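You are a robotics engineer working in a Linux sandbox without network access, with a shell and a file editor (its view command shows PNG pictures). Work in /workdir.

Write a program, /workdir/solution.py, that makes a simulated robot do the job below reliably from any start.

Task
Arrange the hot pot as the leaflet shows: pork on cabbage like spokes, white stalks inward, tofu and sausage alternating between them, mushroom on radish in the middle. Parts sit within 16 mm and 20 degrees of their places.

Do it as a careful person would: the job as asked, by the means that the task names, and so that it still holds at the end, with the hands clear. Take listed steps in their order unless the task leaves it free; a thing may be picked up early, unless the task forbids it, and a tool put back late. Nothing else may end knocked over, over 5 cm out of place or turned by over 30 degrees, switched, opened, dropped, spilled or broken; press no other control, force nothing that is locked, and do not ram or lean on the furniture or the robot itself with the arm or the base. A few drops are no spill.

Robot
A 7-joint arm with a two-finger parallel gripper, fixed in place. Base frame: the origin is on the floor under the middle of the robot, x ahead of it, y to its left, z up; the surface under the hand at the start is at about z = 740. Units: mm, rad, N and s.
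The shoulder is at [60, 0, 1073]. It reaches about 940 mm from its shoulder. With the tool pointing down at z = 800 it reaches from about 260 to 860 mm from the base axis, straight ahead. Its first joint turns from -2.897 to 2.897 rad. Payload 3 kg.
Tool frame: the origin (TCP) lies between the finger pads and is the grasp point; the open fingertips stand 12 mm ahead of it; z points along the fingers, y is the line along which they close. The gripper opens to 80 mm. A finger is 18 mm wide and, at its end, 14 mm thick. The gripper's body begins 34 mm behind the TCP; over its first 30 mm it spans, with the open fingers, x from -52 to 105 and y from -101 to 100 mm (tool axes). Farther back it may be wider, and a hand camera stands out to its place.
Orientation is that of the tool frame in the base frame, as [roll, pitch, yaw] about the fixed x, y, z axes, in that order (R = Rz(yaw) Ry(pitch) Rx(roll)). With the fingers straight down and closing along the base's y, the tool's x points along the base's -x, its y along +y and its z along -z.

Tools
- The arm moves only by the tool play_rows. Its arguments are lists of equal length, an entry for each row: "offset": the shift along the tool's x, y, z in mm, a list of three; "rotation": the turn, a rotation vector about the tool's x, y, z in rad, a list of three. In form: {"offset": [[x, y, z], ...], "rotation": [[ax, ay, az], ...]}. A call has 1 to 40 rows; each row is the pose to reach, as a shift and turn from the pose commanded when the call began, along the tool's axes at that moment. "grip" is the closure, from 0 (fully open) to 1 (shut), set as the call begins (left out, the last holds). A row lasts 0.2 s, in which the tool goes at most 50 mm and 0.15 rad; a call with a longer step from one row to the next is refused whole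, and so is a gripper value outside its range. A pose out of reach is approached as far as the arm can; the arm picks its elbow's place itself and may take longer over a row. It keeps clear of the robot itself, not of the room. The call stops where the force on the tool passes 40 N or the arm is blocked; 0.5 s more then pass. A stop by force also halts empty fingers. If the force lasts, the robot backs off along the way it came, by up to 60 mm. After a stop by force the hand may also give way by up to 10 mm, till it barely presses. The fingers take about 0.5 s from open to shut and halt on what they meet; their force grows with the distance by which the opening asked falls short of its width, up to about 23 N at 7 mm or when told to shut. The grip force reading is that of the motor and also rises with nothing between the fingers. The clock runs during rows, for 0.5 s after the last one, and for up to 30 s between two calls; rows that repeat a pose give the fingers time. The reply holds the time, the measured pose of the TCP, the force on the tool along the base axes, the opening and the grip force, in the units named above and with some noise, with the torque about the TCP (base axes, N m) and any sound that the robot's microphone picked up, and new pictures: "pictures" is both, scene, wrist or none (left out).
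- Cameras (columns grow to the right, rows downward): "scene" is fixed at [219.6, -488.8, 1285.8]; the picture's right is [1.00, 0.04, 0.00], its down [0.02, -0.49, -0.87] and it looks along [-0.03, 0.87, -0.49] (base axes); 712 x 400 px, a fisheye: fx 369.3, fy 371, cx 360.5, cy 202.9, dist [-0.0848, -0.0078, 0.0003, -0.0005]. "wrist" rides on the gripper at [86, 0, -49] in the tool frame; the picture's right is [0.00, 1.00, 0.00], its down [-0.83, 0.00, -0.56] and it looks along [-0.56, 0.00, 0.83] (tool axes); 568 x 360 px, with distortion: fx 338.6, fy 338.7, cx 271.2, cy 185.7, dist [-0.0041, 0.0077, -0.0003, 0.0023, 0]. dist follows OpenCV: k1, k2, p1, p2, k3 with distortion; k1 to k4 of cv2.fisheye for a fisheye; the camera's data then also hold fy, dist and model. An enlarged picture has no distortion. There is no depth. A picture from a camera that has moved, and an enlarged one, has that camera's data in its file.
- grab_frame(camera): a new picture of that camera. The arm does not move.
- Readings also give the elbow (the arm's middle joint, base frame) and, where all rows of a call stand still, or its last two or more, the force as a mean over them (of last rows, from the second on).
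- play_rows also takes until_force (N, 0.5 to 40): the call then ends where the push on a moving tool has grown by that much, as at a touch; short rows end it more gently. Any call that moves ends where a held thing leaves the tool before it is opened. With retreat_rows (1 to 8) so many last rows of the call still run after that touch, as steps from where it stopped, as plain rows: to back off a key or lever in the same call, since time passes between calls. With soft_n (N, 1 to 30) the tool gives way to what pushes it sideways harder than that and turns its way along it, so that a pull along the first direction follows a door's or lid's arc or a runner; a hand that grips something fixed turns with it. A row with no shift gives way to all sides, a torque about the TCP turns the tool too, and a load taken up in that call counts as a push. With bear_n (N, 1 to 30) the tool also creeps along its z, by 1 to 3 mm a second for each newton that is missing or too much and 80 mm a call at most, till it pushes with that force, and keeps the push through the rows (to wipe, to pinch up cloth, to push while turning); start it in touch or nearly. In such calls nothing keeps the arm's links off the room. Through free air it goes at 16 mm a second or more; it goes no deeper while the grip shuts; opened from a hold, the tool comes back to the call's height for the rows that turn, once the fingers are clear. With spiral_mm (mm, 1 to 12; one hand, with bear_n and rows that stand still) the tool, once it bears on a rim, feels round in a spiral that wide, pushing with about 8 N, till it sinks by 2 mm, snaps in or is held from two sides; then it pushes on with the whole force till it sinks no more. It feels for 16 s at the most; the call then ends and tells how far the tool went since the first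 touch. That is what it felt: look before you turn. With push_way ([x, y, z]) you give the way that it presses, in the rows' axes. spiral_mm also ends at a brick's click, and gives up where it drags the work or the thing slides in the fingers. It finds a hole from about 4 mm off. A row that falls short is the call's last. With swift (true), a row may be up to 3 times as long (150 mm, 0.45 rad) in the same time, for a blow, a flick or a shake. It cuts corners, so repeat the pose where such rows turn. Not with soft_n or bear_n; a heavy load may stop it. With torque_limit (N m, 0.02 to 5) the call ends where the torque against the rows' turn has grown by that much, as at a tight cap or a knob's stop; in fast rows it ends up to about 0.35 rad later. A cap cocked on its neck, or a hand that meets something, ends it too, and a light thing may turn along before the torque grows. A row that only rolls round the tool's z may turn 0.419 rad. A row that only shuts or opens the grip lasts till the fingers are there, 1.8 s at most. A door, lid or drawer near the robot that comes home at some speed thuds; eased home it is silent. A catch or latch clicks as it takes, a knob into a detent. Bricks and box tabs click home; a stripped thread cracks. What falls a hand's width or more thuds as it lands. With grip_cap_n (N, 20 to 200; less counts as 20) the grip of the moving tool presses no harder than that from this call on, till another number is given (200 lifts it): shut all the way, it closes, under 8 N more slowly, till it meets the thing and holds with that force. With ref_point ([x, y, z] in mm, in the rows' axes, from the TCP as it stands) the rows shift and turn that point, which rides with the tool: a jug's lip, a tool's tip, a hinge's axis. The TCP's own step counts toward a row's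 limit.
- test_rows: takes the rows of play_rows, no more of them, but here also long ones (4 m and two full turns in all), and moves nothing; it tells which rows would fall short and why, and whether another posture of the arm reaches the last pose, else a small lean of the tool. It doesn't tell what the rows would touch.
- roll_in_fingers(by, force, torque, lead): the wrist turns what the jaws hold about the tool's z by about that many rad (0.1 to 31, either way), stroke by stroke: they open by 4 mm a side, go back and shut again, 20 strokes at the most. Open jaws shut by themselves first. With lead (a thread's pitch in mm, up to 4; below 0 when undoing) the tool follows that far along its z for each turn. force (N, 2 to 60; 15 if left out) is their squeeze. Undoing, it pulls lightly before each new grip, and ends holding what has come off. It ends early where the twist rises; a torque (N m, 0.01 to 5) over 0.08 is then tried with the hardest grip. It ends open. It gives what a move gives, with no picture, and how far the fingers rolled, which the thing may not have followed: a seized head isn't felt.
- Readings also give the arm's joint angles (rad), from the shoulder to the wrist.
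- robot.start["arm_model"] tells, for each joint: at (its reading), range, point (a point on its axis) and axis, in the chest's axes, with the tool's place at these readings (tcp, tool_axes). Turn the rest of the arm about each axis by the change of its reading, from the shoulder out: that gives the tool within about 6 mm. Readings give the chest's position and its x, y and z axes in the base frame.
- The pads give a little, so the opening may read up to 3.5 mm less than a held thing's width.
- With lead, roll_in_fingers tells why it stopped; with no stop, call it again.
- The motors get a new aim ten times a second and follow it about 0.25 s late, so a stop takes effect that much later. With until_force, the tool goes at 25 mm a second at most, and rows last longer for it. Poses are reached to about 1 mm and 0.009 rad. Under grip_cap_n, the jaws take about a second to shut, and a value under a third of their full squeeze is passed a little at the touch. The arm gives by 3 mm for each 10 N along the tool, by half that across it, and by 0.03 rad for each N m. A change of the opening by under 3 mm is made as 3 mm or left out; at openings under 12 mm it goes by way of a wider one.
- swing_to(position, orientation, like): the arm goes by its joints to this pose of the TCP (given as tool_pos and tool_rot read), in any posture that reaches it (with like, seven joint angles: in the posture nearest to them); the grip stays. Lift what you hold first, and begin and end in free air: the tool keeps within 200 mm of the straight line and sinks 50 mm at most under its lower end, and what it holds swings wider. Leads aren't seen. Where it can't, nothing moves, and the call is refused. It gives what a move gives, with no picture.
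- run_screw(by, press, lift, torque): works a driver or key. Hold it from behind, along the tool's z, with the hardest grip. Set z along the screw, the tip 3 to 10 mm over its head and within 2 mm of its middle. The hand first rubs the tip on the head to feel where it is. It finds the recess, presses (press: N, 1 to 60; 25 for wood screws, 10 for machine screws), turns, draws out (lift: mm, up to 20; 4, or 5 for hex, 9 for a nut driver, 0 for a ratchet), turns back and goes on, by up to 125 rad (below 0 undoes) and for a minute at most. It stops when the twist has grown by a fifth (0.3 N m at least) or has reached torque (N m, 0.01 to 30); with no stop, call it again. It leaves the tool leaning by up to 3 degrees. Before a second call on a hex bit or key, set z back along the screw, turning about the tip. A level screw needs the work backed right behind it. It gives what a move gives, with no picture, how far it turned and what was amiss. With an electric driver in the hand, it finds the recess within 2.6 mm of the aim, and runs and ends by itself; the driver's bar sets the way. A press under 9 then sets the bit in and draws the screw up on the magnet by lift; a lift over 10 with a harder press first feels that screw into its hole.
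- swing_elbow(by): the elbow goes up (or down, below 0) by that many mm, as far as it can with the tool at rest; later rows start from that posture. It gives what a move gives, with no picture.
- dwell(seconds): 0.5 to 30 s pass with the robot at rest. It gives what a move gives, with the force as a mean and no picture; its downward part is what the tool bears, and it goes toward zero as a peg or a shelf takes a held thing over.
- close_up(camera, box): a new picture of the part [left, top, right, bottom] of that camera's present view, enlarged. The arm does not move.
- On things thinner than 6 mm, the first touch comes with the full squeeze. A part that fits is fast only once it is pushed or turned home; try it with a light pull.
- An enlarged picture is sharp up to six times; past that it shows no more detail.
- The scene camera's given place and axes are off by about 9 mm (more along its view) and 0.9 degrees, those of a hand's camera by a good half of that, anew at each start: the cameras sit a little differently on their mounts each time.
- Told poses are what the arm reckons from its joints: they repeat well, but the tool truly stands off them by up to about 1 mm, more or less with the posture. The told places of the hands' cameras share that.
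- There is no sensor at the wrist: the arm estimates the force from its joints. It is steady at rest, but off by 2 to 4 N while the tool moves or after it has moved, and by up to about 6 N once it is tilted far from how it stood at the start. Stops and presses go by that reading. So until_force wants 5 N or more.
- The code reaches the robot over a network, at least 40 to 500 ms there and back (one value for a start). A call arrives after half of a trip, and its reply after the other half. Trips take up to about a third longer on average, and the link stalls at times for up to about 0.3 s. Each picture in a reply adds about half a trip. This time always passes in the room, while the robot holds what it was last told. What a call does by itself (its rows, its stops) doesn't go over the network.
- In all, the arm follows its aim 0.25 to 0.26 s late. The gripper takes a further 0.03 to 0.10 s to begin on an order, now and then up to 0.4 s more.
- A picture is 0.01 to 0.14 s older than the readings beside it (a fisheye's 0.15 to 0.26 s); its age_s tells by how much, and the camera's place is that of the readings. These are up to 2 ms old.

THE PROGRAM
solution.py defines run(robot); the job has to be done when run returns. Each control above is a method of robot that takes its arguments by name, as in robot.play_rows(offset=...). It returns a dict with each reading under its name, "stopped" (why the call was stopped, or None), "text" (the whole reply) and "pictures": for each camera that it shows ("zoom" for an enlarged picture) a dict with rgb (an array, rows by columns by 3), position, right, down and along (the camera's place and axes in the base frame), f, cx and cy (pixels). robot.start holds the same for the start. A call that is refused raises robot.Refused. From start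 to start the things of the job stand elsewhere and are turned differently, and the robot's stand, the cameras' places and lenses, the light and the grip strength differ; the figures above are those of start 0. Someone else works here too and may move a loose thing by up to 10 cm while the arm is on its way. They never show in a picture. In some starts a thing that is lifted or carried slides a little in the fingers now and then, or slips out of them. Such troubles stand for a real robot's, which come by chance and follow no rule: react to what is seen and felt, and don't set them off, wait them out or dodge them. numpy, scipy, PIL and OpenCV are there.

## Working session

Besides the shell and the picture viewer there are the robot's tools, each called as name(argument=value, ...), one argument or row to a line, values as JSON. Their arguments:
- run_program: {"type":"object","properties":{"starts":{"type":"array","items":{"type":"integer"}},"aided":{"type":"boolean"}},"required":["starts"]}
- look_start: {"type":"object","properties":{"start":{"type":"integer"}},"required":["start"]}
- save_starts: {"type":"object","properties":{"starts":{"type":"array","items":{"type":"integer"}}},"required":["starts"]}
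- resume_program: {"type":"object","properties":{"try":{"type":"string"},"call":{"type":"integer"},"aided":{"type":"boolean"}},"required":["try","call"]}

Start 0 reads:
time_s: 0.0
tool_pos: [430.4, 238.6, 1070.5]
tool_rot: [3.141, 0.0, 3.142]
ft_force: [0.0, 0.0, 0.0]
moment: [0.0, 0.0, 0.0]
finger_gap: 80.0
gripper_force: 0.1
joint angles: [0.559, -0.319, 0.012, 2.416, 0.005, 1.045, 0.567]
elbow: [42.1, -9.9, 1398.9]
chest position: [0.2, 0.2, 1073.0]
chest axes: [[1.0, 0.0004, 0.0], [-0.0004, 1.0, 0.0], [0.0, 0.0, 1.0]]
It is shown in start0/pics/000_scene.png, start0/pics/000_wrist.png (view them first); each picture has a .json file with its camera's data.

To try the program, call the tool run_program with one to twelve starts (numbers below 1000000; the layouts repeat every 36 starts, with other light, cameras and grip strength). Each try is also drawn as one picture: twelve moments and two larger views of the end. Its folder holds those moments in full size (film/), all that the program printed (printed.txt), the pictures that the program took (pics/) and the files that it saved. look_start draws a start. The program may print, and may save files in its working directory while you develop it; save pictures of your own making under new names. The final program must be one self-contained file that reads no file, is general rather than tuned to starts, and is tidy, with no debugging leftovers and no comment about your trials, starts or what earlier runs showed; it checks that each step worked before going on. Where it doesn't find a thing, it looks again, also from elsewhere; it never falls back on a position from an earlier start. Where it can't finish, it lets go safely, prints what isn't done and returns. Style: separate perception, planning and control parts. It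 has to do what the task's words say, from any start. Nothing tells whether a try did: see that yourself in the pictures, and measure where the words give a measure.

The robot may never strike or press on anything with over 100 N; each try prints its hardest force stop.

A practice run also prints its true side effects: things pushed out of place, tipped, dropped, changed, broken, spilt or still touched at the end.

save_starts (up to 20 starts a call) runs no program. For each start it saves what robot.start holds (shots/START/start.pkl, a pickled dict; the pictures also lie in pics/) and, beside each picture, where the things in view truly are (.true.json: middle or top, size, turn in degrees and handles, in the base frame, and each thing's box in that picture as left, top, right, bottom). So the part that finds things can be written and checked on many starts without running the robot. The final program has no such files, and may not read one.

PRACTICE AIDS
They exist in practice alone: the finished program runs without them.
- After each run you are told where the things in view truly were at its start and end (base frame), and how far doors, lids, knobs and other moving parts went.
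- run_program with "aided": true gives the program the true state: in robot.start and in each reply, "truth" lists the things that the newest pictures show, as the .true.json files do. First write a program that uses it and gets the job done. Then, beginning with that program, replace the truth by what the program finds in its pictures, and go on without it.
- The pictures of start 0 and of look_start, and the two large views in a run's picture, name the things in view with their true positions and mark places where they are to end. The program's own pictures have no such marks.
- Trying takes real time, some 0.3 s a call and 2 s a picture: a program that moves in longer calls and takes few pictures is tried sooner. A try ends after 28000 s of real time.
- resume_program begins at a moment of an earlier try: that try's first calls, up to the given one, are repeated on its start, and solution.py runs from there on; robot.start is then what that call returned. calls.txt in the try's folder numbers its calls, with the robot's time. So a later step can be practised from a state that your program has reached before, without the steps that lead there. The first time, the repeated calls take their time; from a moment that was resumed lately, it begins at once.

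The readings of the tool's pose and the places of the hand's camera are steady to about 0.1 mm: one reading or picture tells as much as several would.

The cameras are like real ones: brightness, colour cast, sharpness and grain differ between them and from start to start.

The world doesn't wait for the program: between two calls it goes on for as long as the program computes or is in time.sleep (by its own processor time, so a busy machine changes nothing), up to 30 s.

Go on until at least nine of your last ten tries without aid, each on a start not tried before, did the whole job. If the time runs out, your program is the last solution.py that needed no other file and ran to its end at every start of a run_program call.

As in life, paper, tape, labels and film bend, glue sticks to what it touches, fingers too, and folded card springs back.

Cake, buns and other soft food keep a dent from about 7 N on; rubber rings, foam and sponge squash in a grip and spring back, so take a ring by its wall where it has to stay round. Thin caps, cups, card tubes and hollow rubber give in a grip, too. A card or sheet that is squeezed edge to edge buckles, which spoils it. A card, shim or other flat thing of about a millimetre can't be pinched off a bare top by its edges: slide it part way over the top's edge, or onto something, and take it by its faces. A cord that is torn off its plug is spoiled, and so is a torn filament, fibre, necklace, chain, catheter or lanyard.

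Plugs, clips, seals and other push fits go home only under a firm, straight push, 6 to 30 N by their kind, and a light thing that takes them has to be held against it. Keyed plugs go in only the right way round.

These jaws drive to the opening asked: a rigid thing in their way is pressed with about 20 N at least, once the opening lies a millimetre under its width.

```bash
cd /workdir; ls -laR . | head -50; cat start0/pics/*.json; nproc; free -g; python3 -V; pip list 2>/dev/null
```

```text
.:
total 16
drwxr-xr-x  4 agent agent 4096 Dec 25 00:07 .
drwxr-xr-x 22 root  root  4096 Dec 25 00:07 ..
drwxr-xr-x  2 agent agent 4096 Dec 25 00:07 pics
drwxr-xr-x  3 agent agent 4096 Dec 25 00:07 start0

./pics:
total 8
drwxr-xr-x 2 agent agent 4096 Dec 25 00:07 .
drwxr-xr-x 4 agent agent 4096 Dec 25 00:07 ..

./start0:
total 12
drwxr-xr-x 3 agent agent 4096 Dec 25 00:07 .
drwxr-xr-x 4 agent agent 4096 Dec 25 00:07 ..
drwxr-xr-x 2 agent agent 4096 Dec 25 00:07 pics

./start0/pics:
total 752
drwxr-xr-x 2 agent agent   4096 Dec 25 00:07 .
drwxr-xr-x 3 agent agent   4096 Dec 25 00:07 ..
-rw-r--r-- 1 agent agent    274 Jan  1  1970 000_scene.json
-rw-r--r-- 1 agent agent 440328 Jan  1  1970 000_scene.png
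-rw-r--r-- 1 agent agent    272 Jan  1  1970 000_wrist.json
-rw-r--r-- 1 agent agent 308731 Jan  1  1970 000_wrist.png
{"position": [219.6, -488.8, 1285.8], "right": [0.9994, 0.0359, 0.0], "down": [0.0174, -0.4853, -0.8742], "along": [-0.0314, 0.8736, -0.4856], "f": 369.3, "cx": 360.5, "cy": 202.9, "fy": 371.0, "dist": [-0.0848, -0.0078, 0.0003, -0.0005], "model": "fisheye", "age_s": 0.238}{"position": [344.9, 239.3, 1119.9], "right": [-0.0007, 1.0, 0.0005], "down": [0.8275, 0.0003, 0.5616], "along": [0.5616, 0.0007, -0.8275], "f": 338.6, "cx": 271.2, "cy": 185.7, "fy": 338.7, "dist": [-0.0041, 0.0077, -0.0003, 0.0023, 0], "model": "radial", "age_s": 0.048}2
               total        used        free      shared  buff/cache   available
Mem:               3           0           3           0           0           3
Swap:              0           0           0
Python 3.13.15
```

View /workdir/start0/pics/000_scene.png

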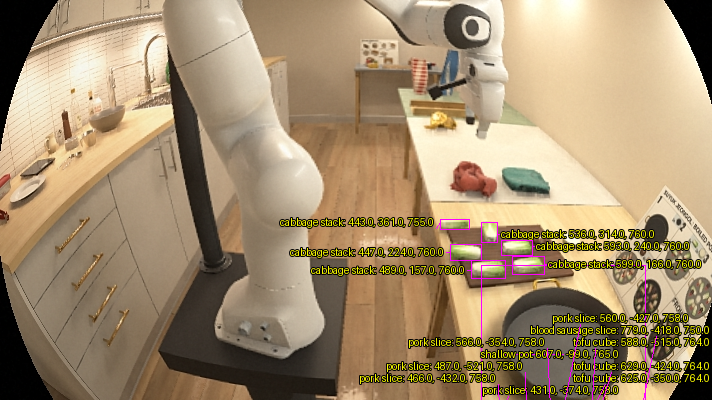

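View /workdir/start0/pics/000_wrist.png

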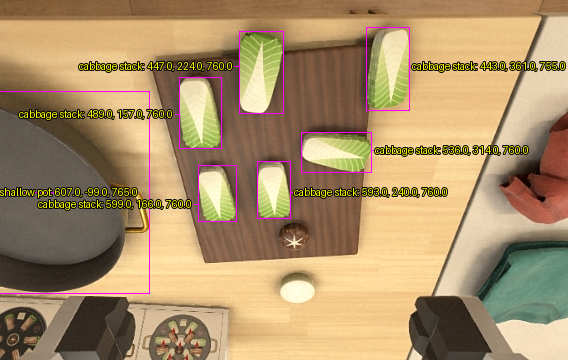

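save_starts(
  starts=[0,1,2,3,4,5,6,7,8,9,10,11],
)

```text
shots/0: start.pkl, pics/000_scene.true.json, pics/000_wrist.true.json
shots/1: start.pkl, pics/000_scene.true.json, pics/000_wrist.true.json
shots/2: start.pkl, pics/000_scene.true.json, pics/000_wrist.true.json
shots/3: start.pkl, pics/000_scene.true.json, pics/000_wrist.true.json
shots/4: start.pkl, pics/000_scene.true.json, pics/000_wrist.true.json
shots/5: start.pkl, pics/000_scene.true.json, pics/000_wrist.true.json
shots/6: start.pkl, pics/000_scene.true.json, pics/000_wrist.true.json
shots/7: start.pkl, pics/000_scene.true.json, pics/000_wrist.true.json
shots/8: start.pkl, pics/000_scene.true.json, pics/000_wrist.true.json
shots/9: start.pkl, pics/000_scene.true.json, pics/000_wrist.true.json
shots/10: start.pkl, pics/000_scene.true.json, pics/000_wrist.true.json
shots/11: start.pkl, pics/000_scene.true.json, pics/000_wrist.true.json
```

look_start(
  start=1,
)

```text
time_s: 0.0
tool_pos: [406.0, 210.0, 1072.0]
tool_rot: [-3.14, 0.002, -3.14]
ft_force: [0.0, 0.0, 0.0]
moment: [0.0, 0.0, 0.0]
finger_gap: 80.1
gripper_force: 0.0
joint angles: [0.543, -0.436, 0.003, 2.515, 0.0, 1.061, 0.545]
elbow: [10.1, -30.1, 1394.0]
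chest position: [-0.1, -0.0, 1072.8]
chest axes: [[1.0, 0.0, 0.0], [0.0, 1.0, 0.0], [0.0, 0.0, 1.0]]
pictures: runs/002_start1/pics/000_scene.png, runs/002_start1/pics/000_wrist.png
```

View /workdir/runs/002_start1/pics/000_scene.png

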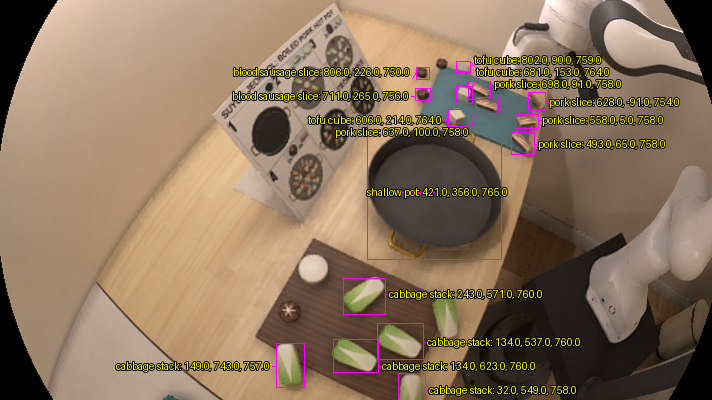

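View /workdir/runs/002_start1/pics/000_wrist.png

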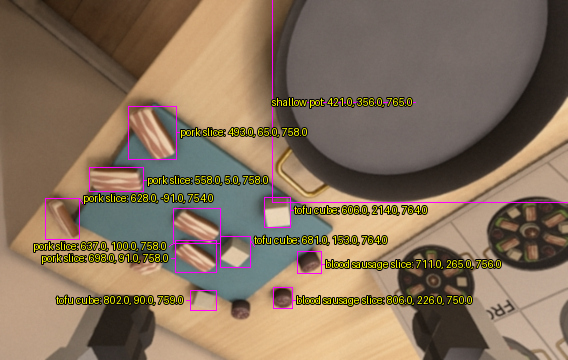

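```bash
cd /workdir; mkdir -p dev; cat > dev/sheet.py <<'E'
import pickle,sys,numpy as np,cv2
def sheet(ids,name):
    rows=[]
    for i in ids:
        d=pickle.load(open(f'shots/{i}/start.pkl','rb'))
        a=d['pictures']['scene']['rgb'];b=d['pictures']['wrist']['rgb']
        b=cv2.copyMakeBorder(b,0,a.shape[0]-b.shape[0],0,0,cv2.BORDER_CONSTANT)
        r=np.hstack([a,b]).copy(); cv2.putText(r,str(i),(5,25),0,1,(255,255,0),2)
        print(i,a.shape,b.shape,d['tool_pos'],d['tool_rot'],d['pictures']['scene']['position'],d['pictures']['wrist']['f'])
        rows.append(r)
    cv2.imwrite(name,np.vstack(rows)[...,::-1])
sheet([0,1,2,3],'dev/s0.png');sheet([4,5,6,7],'dev/s1.png');sheet([8,9,10,11],'dev/s2.png')
E
python3 dev/sheet.py
```

```text
0 (400, 712, 3) (400, 568, 3) [430.4, 238.6, 1070.5] [3.141, 0.0, 3.142] [ 219.6 -488.8 1285.8] 338.6
1 (400, 712, 3) (400, 568, 3) [406.0, 210.0, 1072.0] [-3.14, 0.002, -3.14] [  56.1  648.2 1439.9] 338.6
2 (400, 712, 3) (400, 568, 3) [427.0, 268.1, 1017.8] [-3.141, 0.0, -3.141] [  59.6  644.4 1284.6] 338.6
3 (400, 712, 3) (400, 568, 3) [291.8, -282.2, 1033.1] [3.141, 0.0, -3.141] [ 220.7  637.2 1451.2] 338.6
4 (400, 712, 3) (400, 568, 3) [401.5, 85.9, 1057.3] [3.142, 0.0, -3.142] [  54.7  638.5 1287.9] 338.6
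5 (400, 712, 3) (400, 568, 3) [61.7, 531.9, 1023.9] [3.14, 0.0, -3.141] [  50.3  639.8 1283.1] 338.6
6 (400, 712, 3) (400, 568, 3) [372.2, -284.2, 1054.8] [3.14, 0.0, -3.142] [  58.2  641.3 1446.3] 338.6
7 (400, 712, 3) (400, 568, 3) [430.0, 224.4, 1015.9] [-3.142, 0.0, 3.14] [ 402.   501.9 1279.4] 338.6
8 (400, 712, 3) (400, 568, 3) [432.3, 80.1, 1012.9] [3.142, 0.0, -3.14] [  58.7 -491.6 1287.7] 338.6
9 (400, 712, 3) (400, 568, 3) [154.4, 388.5, 1042.8] [3.138, 0.0, -3.138] [  50.   640.2 1442.8] 338.6
10 (400, 712, 3) (400, 568, 3) [127.9, 437.0, 1020.1] [3.142, 0.0, 3.141] [ 223.2  501.5 1438.7] 338.6
11 (400, 712, 3) (400, 568, 3) [528.0, -27.2, 1045.5] [3.141, -0.002, -3.142] [ 217.1  645.9 1280.2] 338.6
```

View /workdir/dev/s0.png

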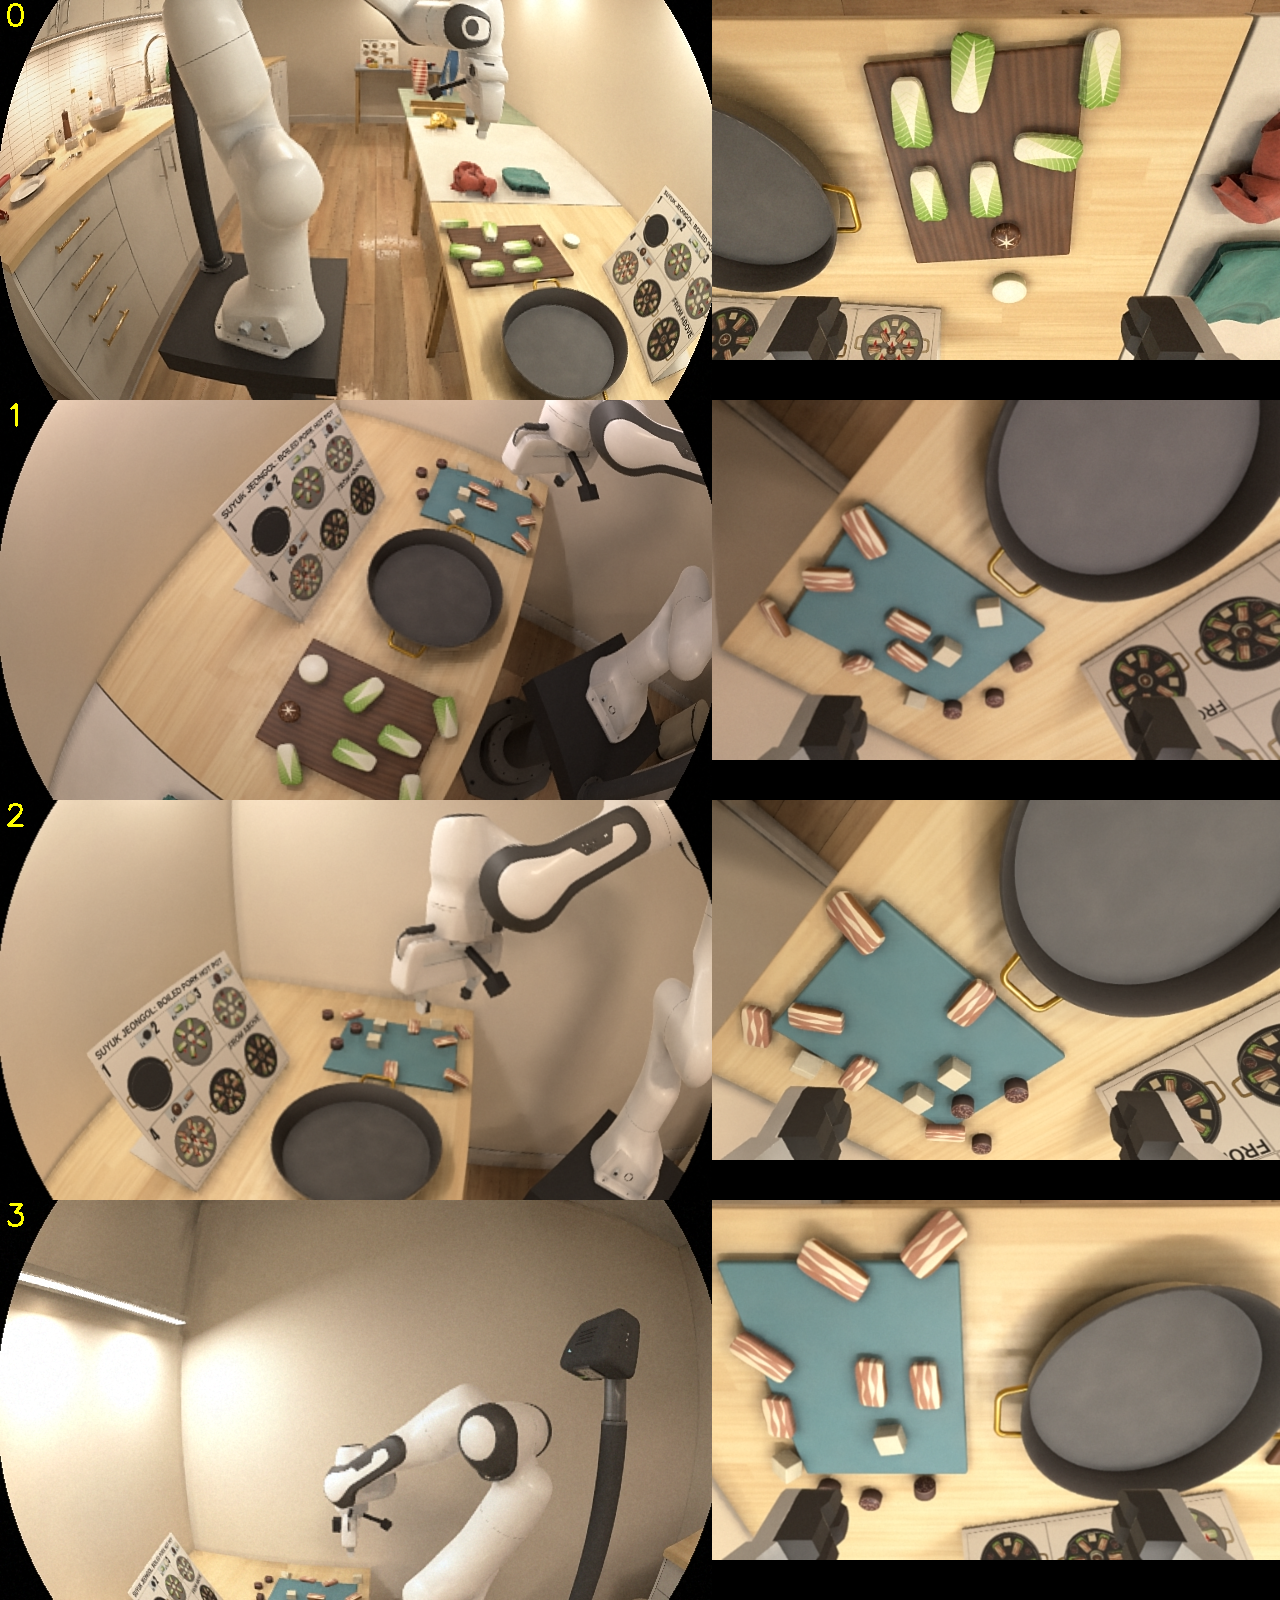

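View /workdir/dev/s1.png

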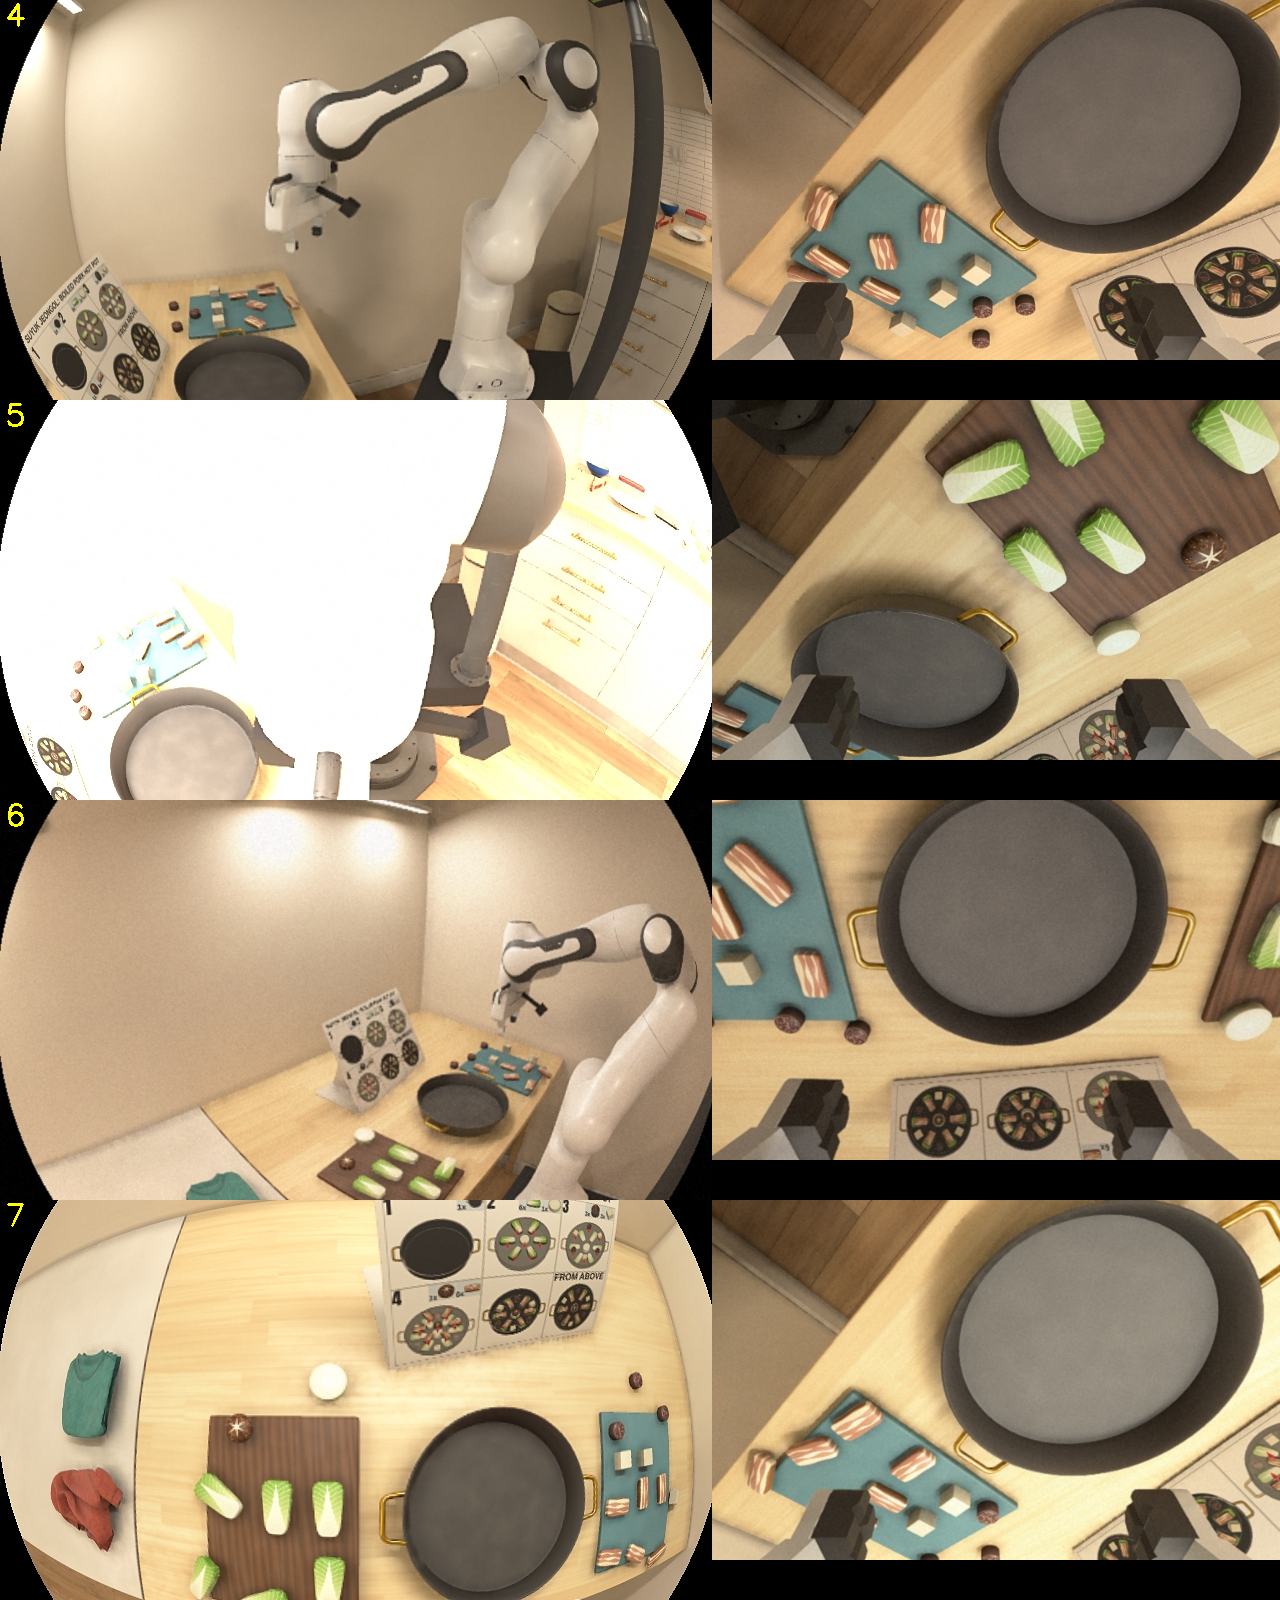

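View /workdir/dev/s2.png

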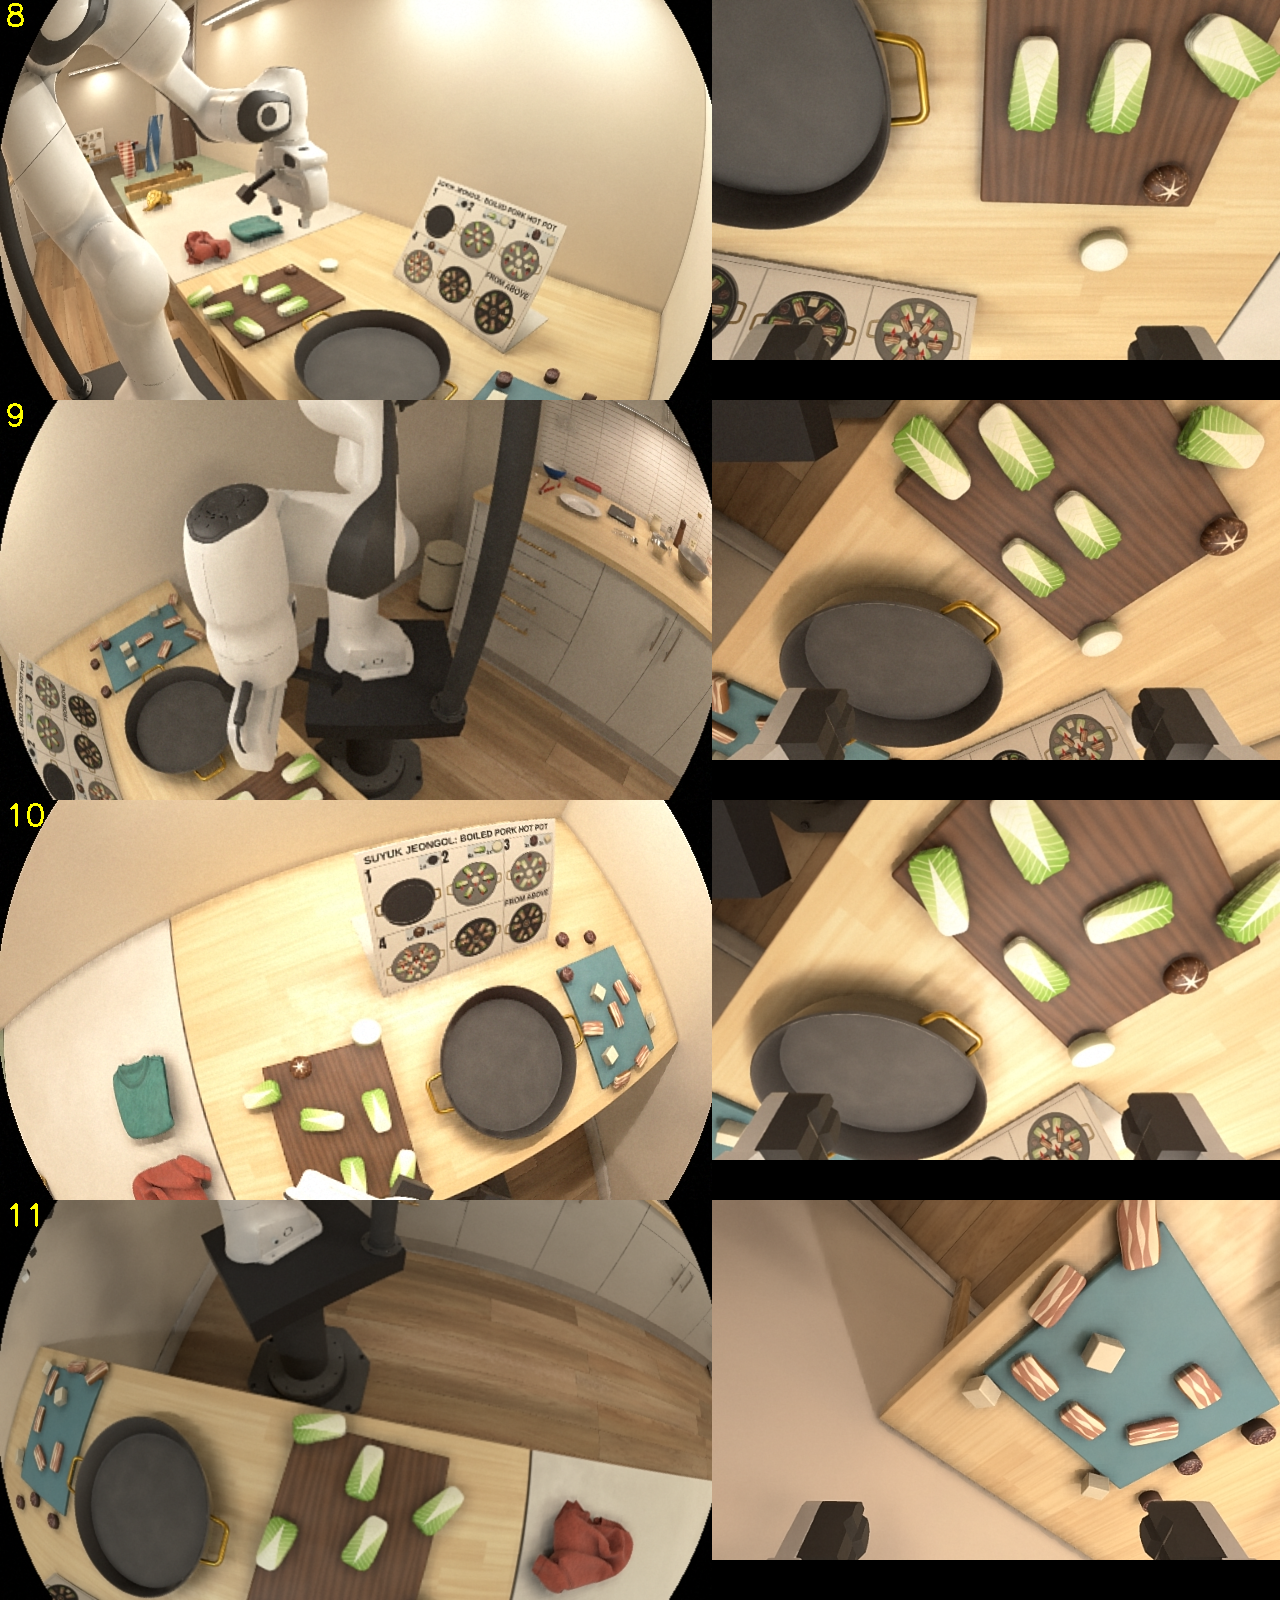

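```bash
cd /workdir; cat > dev/tr.py <<'E'
import json,sys,numpy as np
for i in map(int,sys.argv[1:]):
    th={}
    for c in('scene','wrist'):
        for t in json.load(open(f'shots/{i}/pics/000_{c}.true.json'))['things']:
            th[(t['name'],tuple(t['centre']))]=t
    pot=[t for t in th.values() if t['name']=='shallow pot']
    print('start',i,len(th),[ (p['centre'],p['yaw'],p['size']) for p in pot])
    for k in sorted(th):
        t=th[k]
        if t['name']=='shallow pot':continue
        print('   ',t['name'][:8],t['centre'],t['size'],t['yaw'],t['tilt'],t['foot_top_z'],{a:b for a,b in t.items() if a not in('name','centre','size','yaw','tilt','foot_top_z','box')} or '')
E
python3 dev/tr.py 1 7 10; python3 dev/tr.py 0 2 3 4 5 6 8 9 11 | grep start
cat > solution.py <<'E'
import numpy as np, pickle
def run(robot):
    print([k for k in dir(robot) if not k.startswith('_')])
    r=robot.close_up(camera='scene',box=[350,10,560,200])
    print(r['text']); print({k:v for k,v in r['pictures']['zoom'].items() if k!='rgb'}, r['pictures']['zoom']['rgb'].shape)
    r=robot.close_up(camera='scene',box=[495,90,555,150])
    r=robot.close_up(camera='scene',box=[440,100,510,170])
    r=robot.close_up(camera='scene',box=[430,30,560,120])
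    r=robot.close_up(camera='wrist',box=[100,0,400,200])
    print(r['text']); print({k:v for k,v in r['pictures']['zoom'].items() if k!='rgb'}, r['pictures']['zoom']['rgb'].shape)
    r=robot.close_up(camera='wrist',box=[0,0,568,360])
    print(r['text']); print({k:v for k,v in r['pictures']['zoom'].items() if k!='rgb'}, r['pictures']['zoom']['rgb'].shape)
    print(r.get('truth'))
E
```

```text
start 1 16 [([421.0, 356.0, 765.0], -45.0, [365.0, 300.0, 51.0])]
    blood sa [711.0, 265.0, 756.0] [33.0, 33.0, 20.0] 136.0 27 [739.0, 774.0] 
    blood sa [806.0, 226.0, 750.0] [33.0, 33.0, 20.0] 98.0 0 [740.0, 760.0] 
    cabbage  [32.0, 549.0, 758.0] [78.0, 42.0, 16.0] 163.0 19 [739.0, 778.0] 
    cabbage  [134.0, 537.0, 760.0] [78.0, 42.0, 16.0] 43.0 0 [752.0, 768.0] 
    cabbage  [134.0, 623.0, 760.0] [78.0, 42.0, 16.0] 46.0 0 [752.0, 768.0] 
    cabbage  [149.0, 743.0, 757.0] [78.0, 42.0, 16.0] 173.0 14 [739.0, 775.0] 
    cabbage  [243.0, 571.0, 760.0] [78.0, 42.0, 16.0] 112.0 0 [752.0, 768.0] 
    pork sli [493.0, 65.0, 758.0] [62.0, 33.0, 12.0] 21.0 0 [752.0, 764.0] 
    pork sli [558.0, 5.0, 758.0] [62.0, 33.0, 12.0] 87.0 0 [752.0, 764.0] 
    pork sli [628.0, -91.0, 754.0] [62.0, 33.0, 12.0] 7.0 31 [740.0, 768.0] 
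    pork sli [637.0, 100.0, 758.0] [62.0, 33.0, 12.0] 52.0 0 [752.0, 764.0] 
    pork sli [698.0, 91.0, 758.0] [62.0, 33.0, 12.0] 42.0 0 [752.0, 764.0] 
    tofu cub [606.0, 214.0, 764.0] [32.0, 32.0, 24.0] 9.0 0 [752.0, 776.0] 
    tofu cub [681.0, 153.0, 764.0] [32.0, 32.0, 24.0] -38.0 0 [752.0, 776.0] 
    tofu cub [802.0, 90.0, 759.0] [32.0, 32.0, 24.0] 64.0 34 [740.0, 778.0] 
start 7 16 [([519.0, 326.0, 765.0], -44.0, [365.0, 300.0, 51.0])]
    blood sa [916.0, 226.0, 750.0] [33.0, 33.0, 20.0] 1.0 0 [740.0, 760.0] 
    blood sa [922.0, 121.0, 762.0] [33.0, 33.0, 20.0] 101.0 0 [752.0, 772.0] 
    cabbage  [115.0, 560.0, 757.0] [78.0, 42.0, 16.0] 17.0 20 [737.0, 778.0] 
    cabbage  [167.0, 470.0, 760.0] [78.0, 42.0, 16.0] -26.0 0 [752.0, 768.0] 
    cabbage  [237.0, 633.0, 760.0] [78.0, 42.0, 16.0] 101.0 0 [752.0, 768.0] 
    cabbage  [270.0, 431.0, 760.0] [78.0, 42.0, 16.0] 42.0 0 [752.0, 768.0] 
    cabbage  [296.0, 561.0, 760.0] [78.0, 42.0, 16.0] 44.0 0 [752.0, 768.0] 
    pork sli [605.0, 64.0, 758.0] [62.0, 33.0, 12.0] 123.0 0 [752.0, 764.0] 
    pork sli [655.0, -4.0, 758.0] [62.0, 33.0, 12.0] -72.0 0 [752.0, 764.0] 
    pork sli [681.0, 123.0, 758.0] [62.0, 33.0, 12.0] -51.0 0 [752.0, 764.0] 
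    pork sli [701.0, -91.0, 755.0] [62.0, 33.0, 12.0] -25.0 22 [739.0, 771.0] 
    pork sli [749.0, 74.0, 758.0] [62.0, 33.0, 12.0] 45.0 0 [752.0, 764.0] 
    tofu cub [748.0, 175.0, 764.0] [32.0, 32.0, 24.0] -43.0 0 [752.0, 776.0] 
    tofu cub [799.0, 122.0, 764.0] [32.0, 32.0, 24.0] -44.0 0 [752.0, 776.0] 
    tofu cub [822.0, -42.0, 758.0] [32.0, 32.0, 24.0] -146.0 28 [740.0, 776.0] 
start 10 16 [([419.0, 289.0, 765.0], -45.0, [365.0, 300.0, 51.0])]
    blood sa [660.0, 214.0, 762.0] [33.0, 33.0, 20.0] -43.0 0 [752.0, 772.0] 
    blood sa [755.0, 238.0, 750.0] [33.0, 33.0, 20.0] -50.0 0 [740.0, 760.0] 
    cabbage  [104.0, 474.0, 760.0] [78.0, 42.0, 16.0] 37.0 0 [752.0, 768.0] 
    cabbage  [154.0, 400.0, 760.0] [78.0, 42.0, 16.0] -164.0 0 [752.0, 768.0] 
    cabbage  [164.0, 697.0, 757.0] [78.0, 42.0, 16.0] -41.0 14 [739.0, 775.0] 
    cabbage  [177.0, 573.0, 760.0] [78.0, 42.0, 16.0] 113.0 0 [752.0, 768.0] 
    cabbage  [236.0, 490.0, 760.0] [78.0, 42.0, 16.0] 42.0 0 [752.0, 768.0] 
    pork sli [498.0, -27.0, 754.0] [62.0, 33.0, 12.0] -53.0 30 [739.0, 770.0] 
    pork sli [573.0, 107.0, 758.0] [62.0, 33.0, 12.0] 113.0 0 [752.0, 764.0] 
    pork sli [577.0, -85.0, 758.0] [62.0, 33.0, 12.0] 149.0 0 [752.0, 764.0] 
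    pork sli [638.0, 41.0, 758.0] [62.0, 33.0, 12.0] 47.0 0 [752.0, 764.0] 
    pork sli [765.0, -20.0, 754.0] [62.0, 33.0, 12.0] -100.0 16 [739.0, 768.0] 
    tofu cub [531.0, 40.0, 764.0] [32.0, 32.0, 24.0] -119.0 0 [752.0, 776.0] 
    tofu cub [660.0, 115.0, 764.0] [32.0, 32.0, 24.0] 171.0 0 [752.0, 776.0] 
    tofu cub [685.0, -103.0, 758.0] [32.0, 32.0, 24.0] 55.0 26 [740.0, 776.0] 
start 0 16 [([607.0, -99.0, 765.0], -90.0, [365.0, 300.0, 51.0])]
start 2 16 [([419.0, 431.0, 765.0], -45.0, [365.0, 300.0, 51.0])]
start 3 16 [([452.0, -89.0, 765.0], -90.0, [365.0, 300.0, 51.0])]
start 4 16 [([496.0, 235.0, 765.0], -44.0, [365.0, 300.0, 51.0])]
start 5 16 [([357.0, 430.0, 765.0], -43.0, [365.0, 300.0, 51.0])]
start 6 16 [([451.0, -242.0, 765.0], -90.0, [365.0, 300.0, 51.0])]
start 8 16 [([435.0, -143.0, 765.0], -89.0, [365.0, 300.0, 51.0])]
start 9 16 [([452.0, 259.0, 765.0], -45.0, [365.0, 300.0, 51.0])]
start 11 16 [([487.0, 421.0, 765.0], -45.0, [365.0, 300.0, 51.0])]
```

run_program(
  starts=[10],
  aided=true,
)

```text
start 10: the program ran to its end; ended at 2 s after 6 calls; force stops 0; side effects: none; picture: runs/003_start10/film.png
truly, at the start (base frame, mm): shallow pot middle [419.0, 289.0, 765.0], turned -45.0 degrees; pork slice middle [765.0, -20.0, 754.0], turned -100.0 degrees; tofu cube middle [531.0, 40.0, 764.0], turned -119.0 degrees; cabbage stack middle [104.0, 474.0, 760.0], turned 37.0 degrees; pork slice middle [498.0, -27.0, 754.0], turned -53.0 degrees; tofu cube middle [660.0, 115.0, 764.0], turned 171.0 degrees; cabbage stack middle [154.0, 400.0, 760.0], turned -164.0 degrees; pork slice middle [577.0, -85.0, 758.0], turned 149.0 degrees; tofu cube middle [685.0, -103.0, 758.0], turned 55.0 degrees; cabbage stack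 middle [177.0, 573.0, 760.0], turned 113.0 degrees; pork slice middle [573.0, 107.0, 758.0], turned 113.0 degrees; blood sausage slice middle [660.0, 214.0, 762.0], turned -43.0 degrees; cabbage stack middle [164.0, 697.0, 757.0], turned -41.0 degrees; pork slice middle [638.0, 41.0, 758.0], turned 47.0 degrees; blood sausage slice middle [755.0, 238.0, 750.0], turned -50.0 degrees; cabbage stack middle [236.0, 490.0, 760.0], turned 42.0 degrees
truly, at the end (base frame, mm): shallow pot middle [419.0, 289.0, 765.0], turned -45.0 degrees; pork slice middle [765.0, -20.0, 754.0], turned -100.0 degrees; tofu cube middle [531.0, 40.0, 764.0], turned -119.0 degrees; cabbage stack middle [104.0, 474.0, 760.0], turned 37.0 degrees; pork slice middle [498.0, -27.0, 754.0], turned -53.0 degrees; tofu cube middle [660.0, 115.0, 764.0], turned 171.0 degrees; cabbage stack middle [154.0, 400.0, 760.0], turned -164.0 degrees; pork slice middle [577.0, -85.0, 758.0], turned 149.0 degrees; tofu cube middle [685.0, -103.0, 758.0], turned 55.0 degrees; cabbage stack middle [177.0, 573.0, 760.0], turned 113.0 degrees; pork slice middle [573.0, 107.0, 758.0], turned 113.0 degrees; blood sausage slice middle [660.0, 214.0, 762.0], turned -43.0 degrees; cabbage stack middle [164.0, 697.0, 757.0], turned -41.0 degrees; pork slice middle [638.0, 41.0, 758.0], turned 47.0 degrees; blood sausage slice middle [755.0, 238.0, 750.0], turned -50.0 degrees; cabbage stack middle [236.0, 490.0, 760.0], turned 42.0 degrees
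9, 1069.3]), 'right': array([ 1.e-03,  1.e+00, -3.e-04]), 'down': array([ 8.265e-01, -7.000e-04,  5.629e-01]), 'along': array([ 0.5629, -0.0009, -0.8265]), 'f': 335.9, 'cx': 274.2, 'cy': 184.1, 'age_s': 0.034} (357, 568, 3)
[{'name': 'shallow pot', 'centre': [419.0, 289.0, 765.0], 'size': [365.0, 300.0, 51.0], 'yaw': -45.0, 'tilt': 0, 'foot_top_z': [740.0, 791.0]}, {'name': 'pork slice', 'centre': [765.0, -20.0, 754.0], 'size': [62.0, 33.0, 12.0], 'yaw': -100.0, 'tilt': 16, 'foot_top_z': [739.0, 768.0]}, {'name': 'tofu cube', 'centre': [531.0, 40.0, 764.0], 'size': [32.0, 32.0, 24.0], 'yaw': -119.0, 'tilt': 0, 'foot_top_z': [752.0, 776.0]}, {'name': 'cabbage stack', 'centre': [104.0, 474.0, 760.0], 'size': [78.0, 42.0, 16.0], 'yaw': 37.0, 'tilt': 0, 'foot_top_z': [752.0, 768.0]}, {'name': 'pork slice', 'centre': [498.0, -27.0, 754.0], 'size': [62.0, 33.0, 12.0], 'yaw': -53.0, 'tilt': 30, 'foot_top_z': [739.0, 770.0]}, {'name': 'tofu cube', 'centre': [660.0, 115.0, 764.0], 'size': [32.0, 32.0, 24.0], 'yaw': 171.0, 'tilt': 0, 'foot_top_z': [752.0, 776.0]}, {'name': 'cabbage stack', 'centre': [154.0, 400.0, 760.0], 'size': [78.0, 42.0, 16.0], 'yaw': -164.0, 'tilt': 0, 'foot_top_z': [752.0, 768.0]}, {'name': 'pork slice', 'centre': [577.0, -85.0, 758.0], 'size': [62.0, 33.0, 12.0], 'yaw': 149.0, 'tilt': 0, 'foot_top_z': [752.0, 764.0]}, {'name': 'tofu cube', 'centre': [685.0, -103.0, 758.0], 'size': [32.0, 32.0, 24.0], 'yaw': 55.0, 'tilt': 26, 'foot_top_z': [740.0, 776.0]}, {'name': 'cabbage stack', 'centre': [177.0, 573.0, 760.0], 'size': [78.0, 42.0, 16.0], 'yaw': 113.0, 'tilt': 0, 'foot_top_z': [752.0, 768.0]}, {'name': 'pork slice', 'centre': [573.0, 107.0, 758.0], 'size': [62.0, 33.0, 12.0], 'yaw': 113.0, 'tilt': 0, 'foot_top_z': [752.0, 764.0]}, {'name': 'blood sausage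 slice', 'centre': [660.0, 214.0, 762.0], 'size': [33.0, 33.0, 20.0], 'yaw': -43.0, 'tilt': 0, 'foot_top_z': [752.0, 772.0]}, {'name': 'cabbage stack', 'centre': [164.0, 697.0, 757.0], 'size': [78.0, 42.0, 16.0], 'yaw': -41.0, 'tilt': 14, 'foot_top_z': [739.0, 775.0]}, {'name': 'pork slice', 'centre': [638.0, 41.0, 758.0], 'size': [62.0, 33.0, 12.0], 'yaw': 47.0, 'tilt': 0, 'foot_top_z': [752.0, 764.0]}, {'name': 'blood sausage slice', 'centre': [755.0, 238.0, 750.0], 'size': [33.0, 33.0, 20.0], 'yaw': -50.0, 'tilt': 0, 'foot_top_z': [740.0, 760.0]}, {'name': 'cabbage stack', 'centre': [236.0, 490.0, 760.0], 'size': [78.0, 42.0, 16.0], 'yaw': 42.0, 'tilt': 0, 'foot_top_z': [752.0, 768.0]}]
```

```bash
cd /workdir; ls -R runs/003_start10; cut -c1-700 runs/003_start10/printed.txt; cat runs/003_start10/calls.txt
```

```text
runs/003_start10:
calls.txt
film
film.png
pics
printed.txt
solution.py

runs/003_start10/film:
00_0s.png
01_0s.png
02_0s.png
03_0s.png
04_0s.png
05_0s.png
06_2s.png
07_2s.png
08_2s.png
09_2s.png
10_2s.png
11_2s.png

runs/003_start10/pics:
000_scene.json
000_scene.png
000_wrist.json
000_wrist.png
001_zoom.json
001_zoom.png
002_zoom.json
002_zoom.png
003_zoom.json
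003_zoom.png
004_zoom.json
004_zoom.png
005_zoom.json
005_zoom.png
006_zoom.json
006_zoom.png
['Refused', 'start']
2.52 times; it has an f, cx and cy of its own
{'position': array([ 223.2,  501.5, 1438.7]), 'right': array([ 0.4281, -0.9037,  0.    ]), 'down': array([-0.8668, -0.4106, -0.283 ]), 'along': array([ 0.2558,  0.1212, -0.9591]), 'f': 929.2, 'cx': 29.8, 'cy': 688.0, 'age_s': 0.176} (712, 712, 3)
1.78 times; it has an f, cx and cy of its own
{'position': array([  42.9,  436.9, 1069.3]), 'right': array([ 1.1e-03,  1.0e+00, -4.0e-04]), 'down': array([ 8.265e-01, -7.000e-04,  5.629e-01]), 'along': array([ 0.5629, -0.0009, -0.8265]), 'f': 604.0, 'cx': 322.7, 'cy': 331.6, 'age_s': 0.026} (357, 568, 3)
0.99 times; it has an f, cx and cy of its own
{'position': array([  42.9,  436.9, 1069.3]), 'right': array([ 1.e-03,  1.e+00, -3.e-04]), 'down': array([ 8.265e-01, -7.000e-04,  5.629e-01]), 'along': array([ 0.5629, -0.0009, -0.8265]), 'f': 335.9, 'cx': 274.2, 'cy': 184.1, 'age_s': 0.034} (357, 568, 3)
[{'name': 'shallow pot', 'centre': [419.0, 289.0, 765.0], 'size': [365.0, 300.0, 51.0], 'yaw': -45.0, 'tilt': 0, 'foot_top_z': [740.0, 791.0]}, {'name': 'pork slice', 'centre': [765.0, -20.0, 754.0], 'size': [62.0, 33.0, 12.0], 'yaw': -100.0, 'tilt': 16, 'foot_top_z': [739.0, 768.0]}, {'name': 'tofu cube', 'centre': [531.0, 40.0, 764.0], 'size': [32.0, 32.0, 24.0], 'yaw': -119.0, 'tilt': 0, 'foot_top_z': [752.0, 776.0]}, {'name': 'cabbage stack', 'centre': [104.0, 474.0, 760.0], 'size': [78.0, 42.0, 16.0], 'yaw': 37.0, 'tilt': 0, 'foot_top_z': [752.0, 768.0]}, {'name': 'pork slice', 'centre': [498.0, -27.0, 754.0], 'size': [62.0, 33.0, 12.0], 'yaw': -53.0, 'tilt': 30, 'foot_top_z': [739.0, 7
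1 0.1 s close_up
2 0.4 s close_up
3 0.6 s close_up
4 0.9 s close_up
5 1.1 s close_up
6 1.4 s close_up
```

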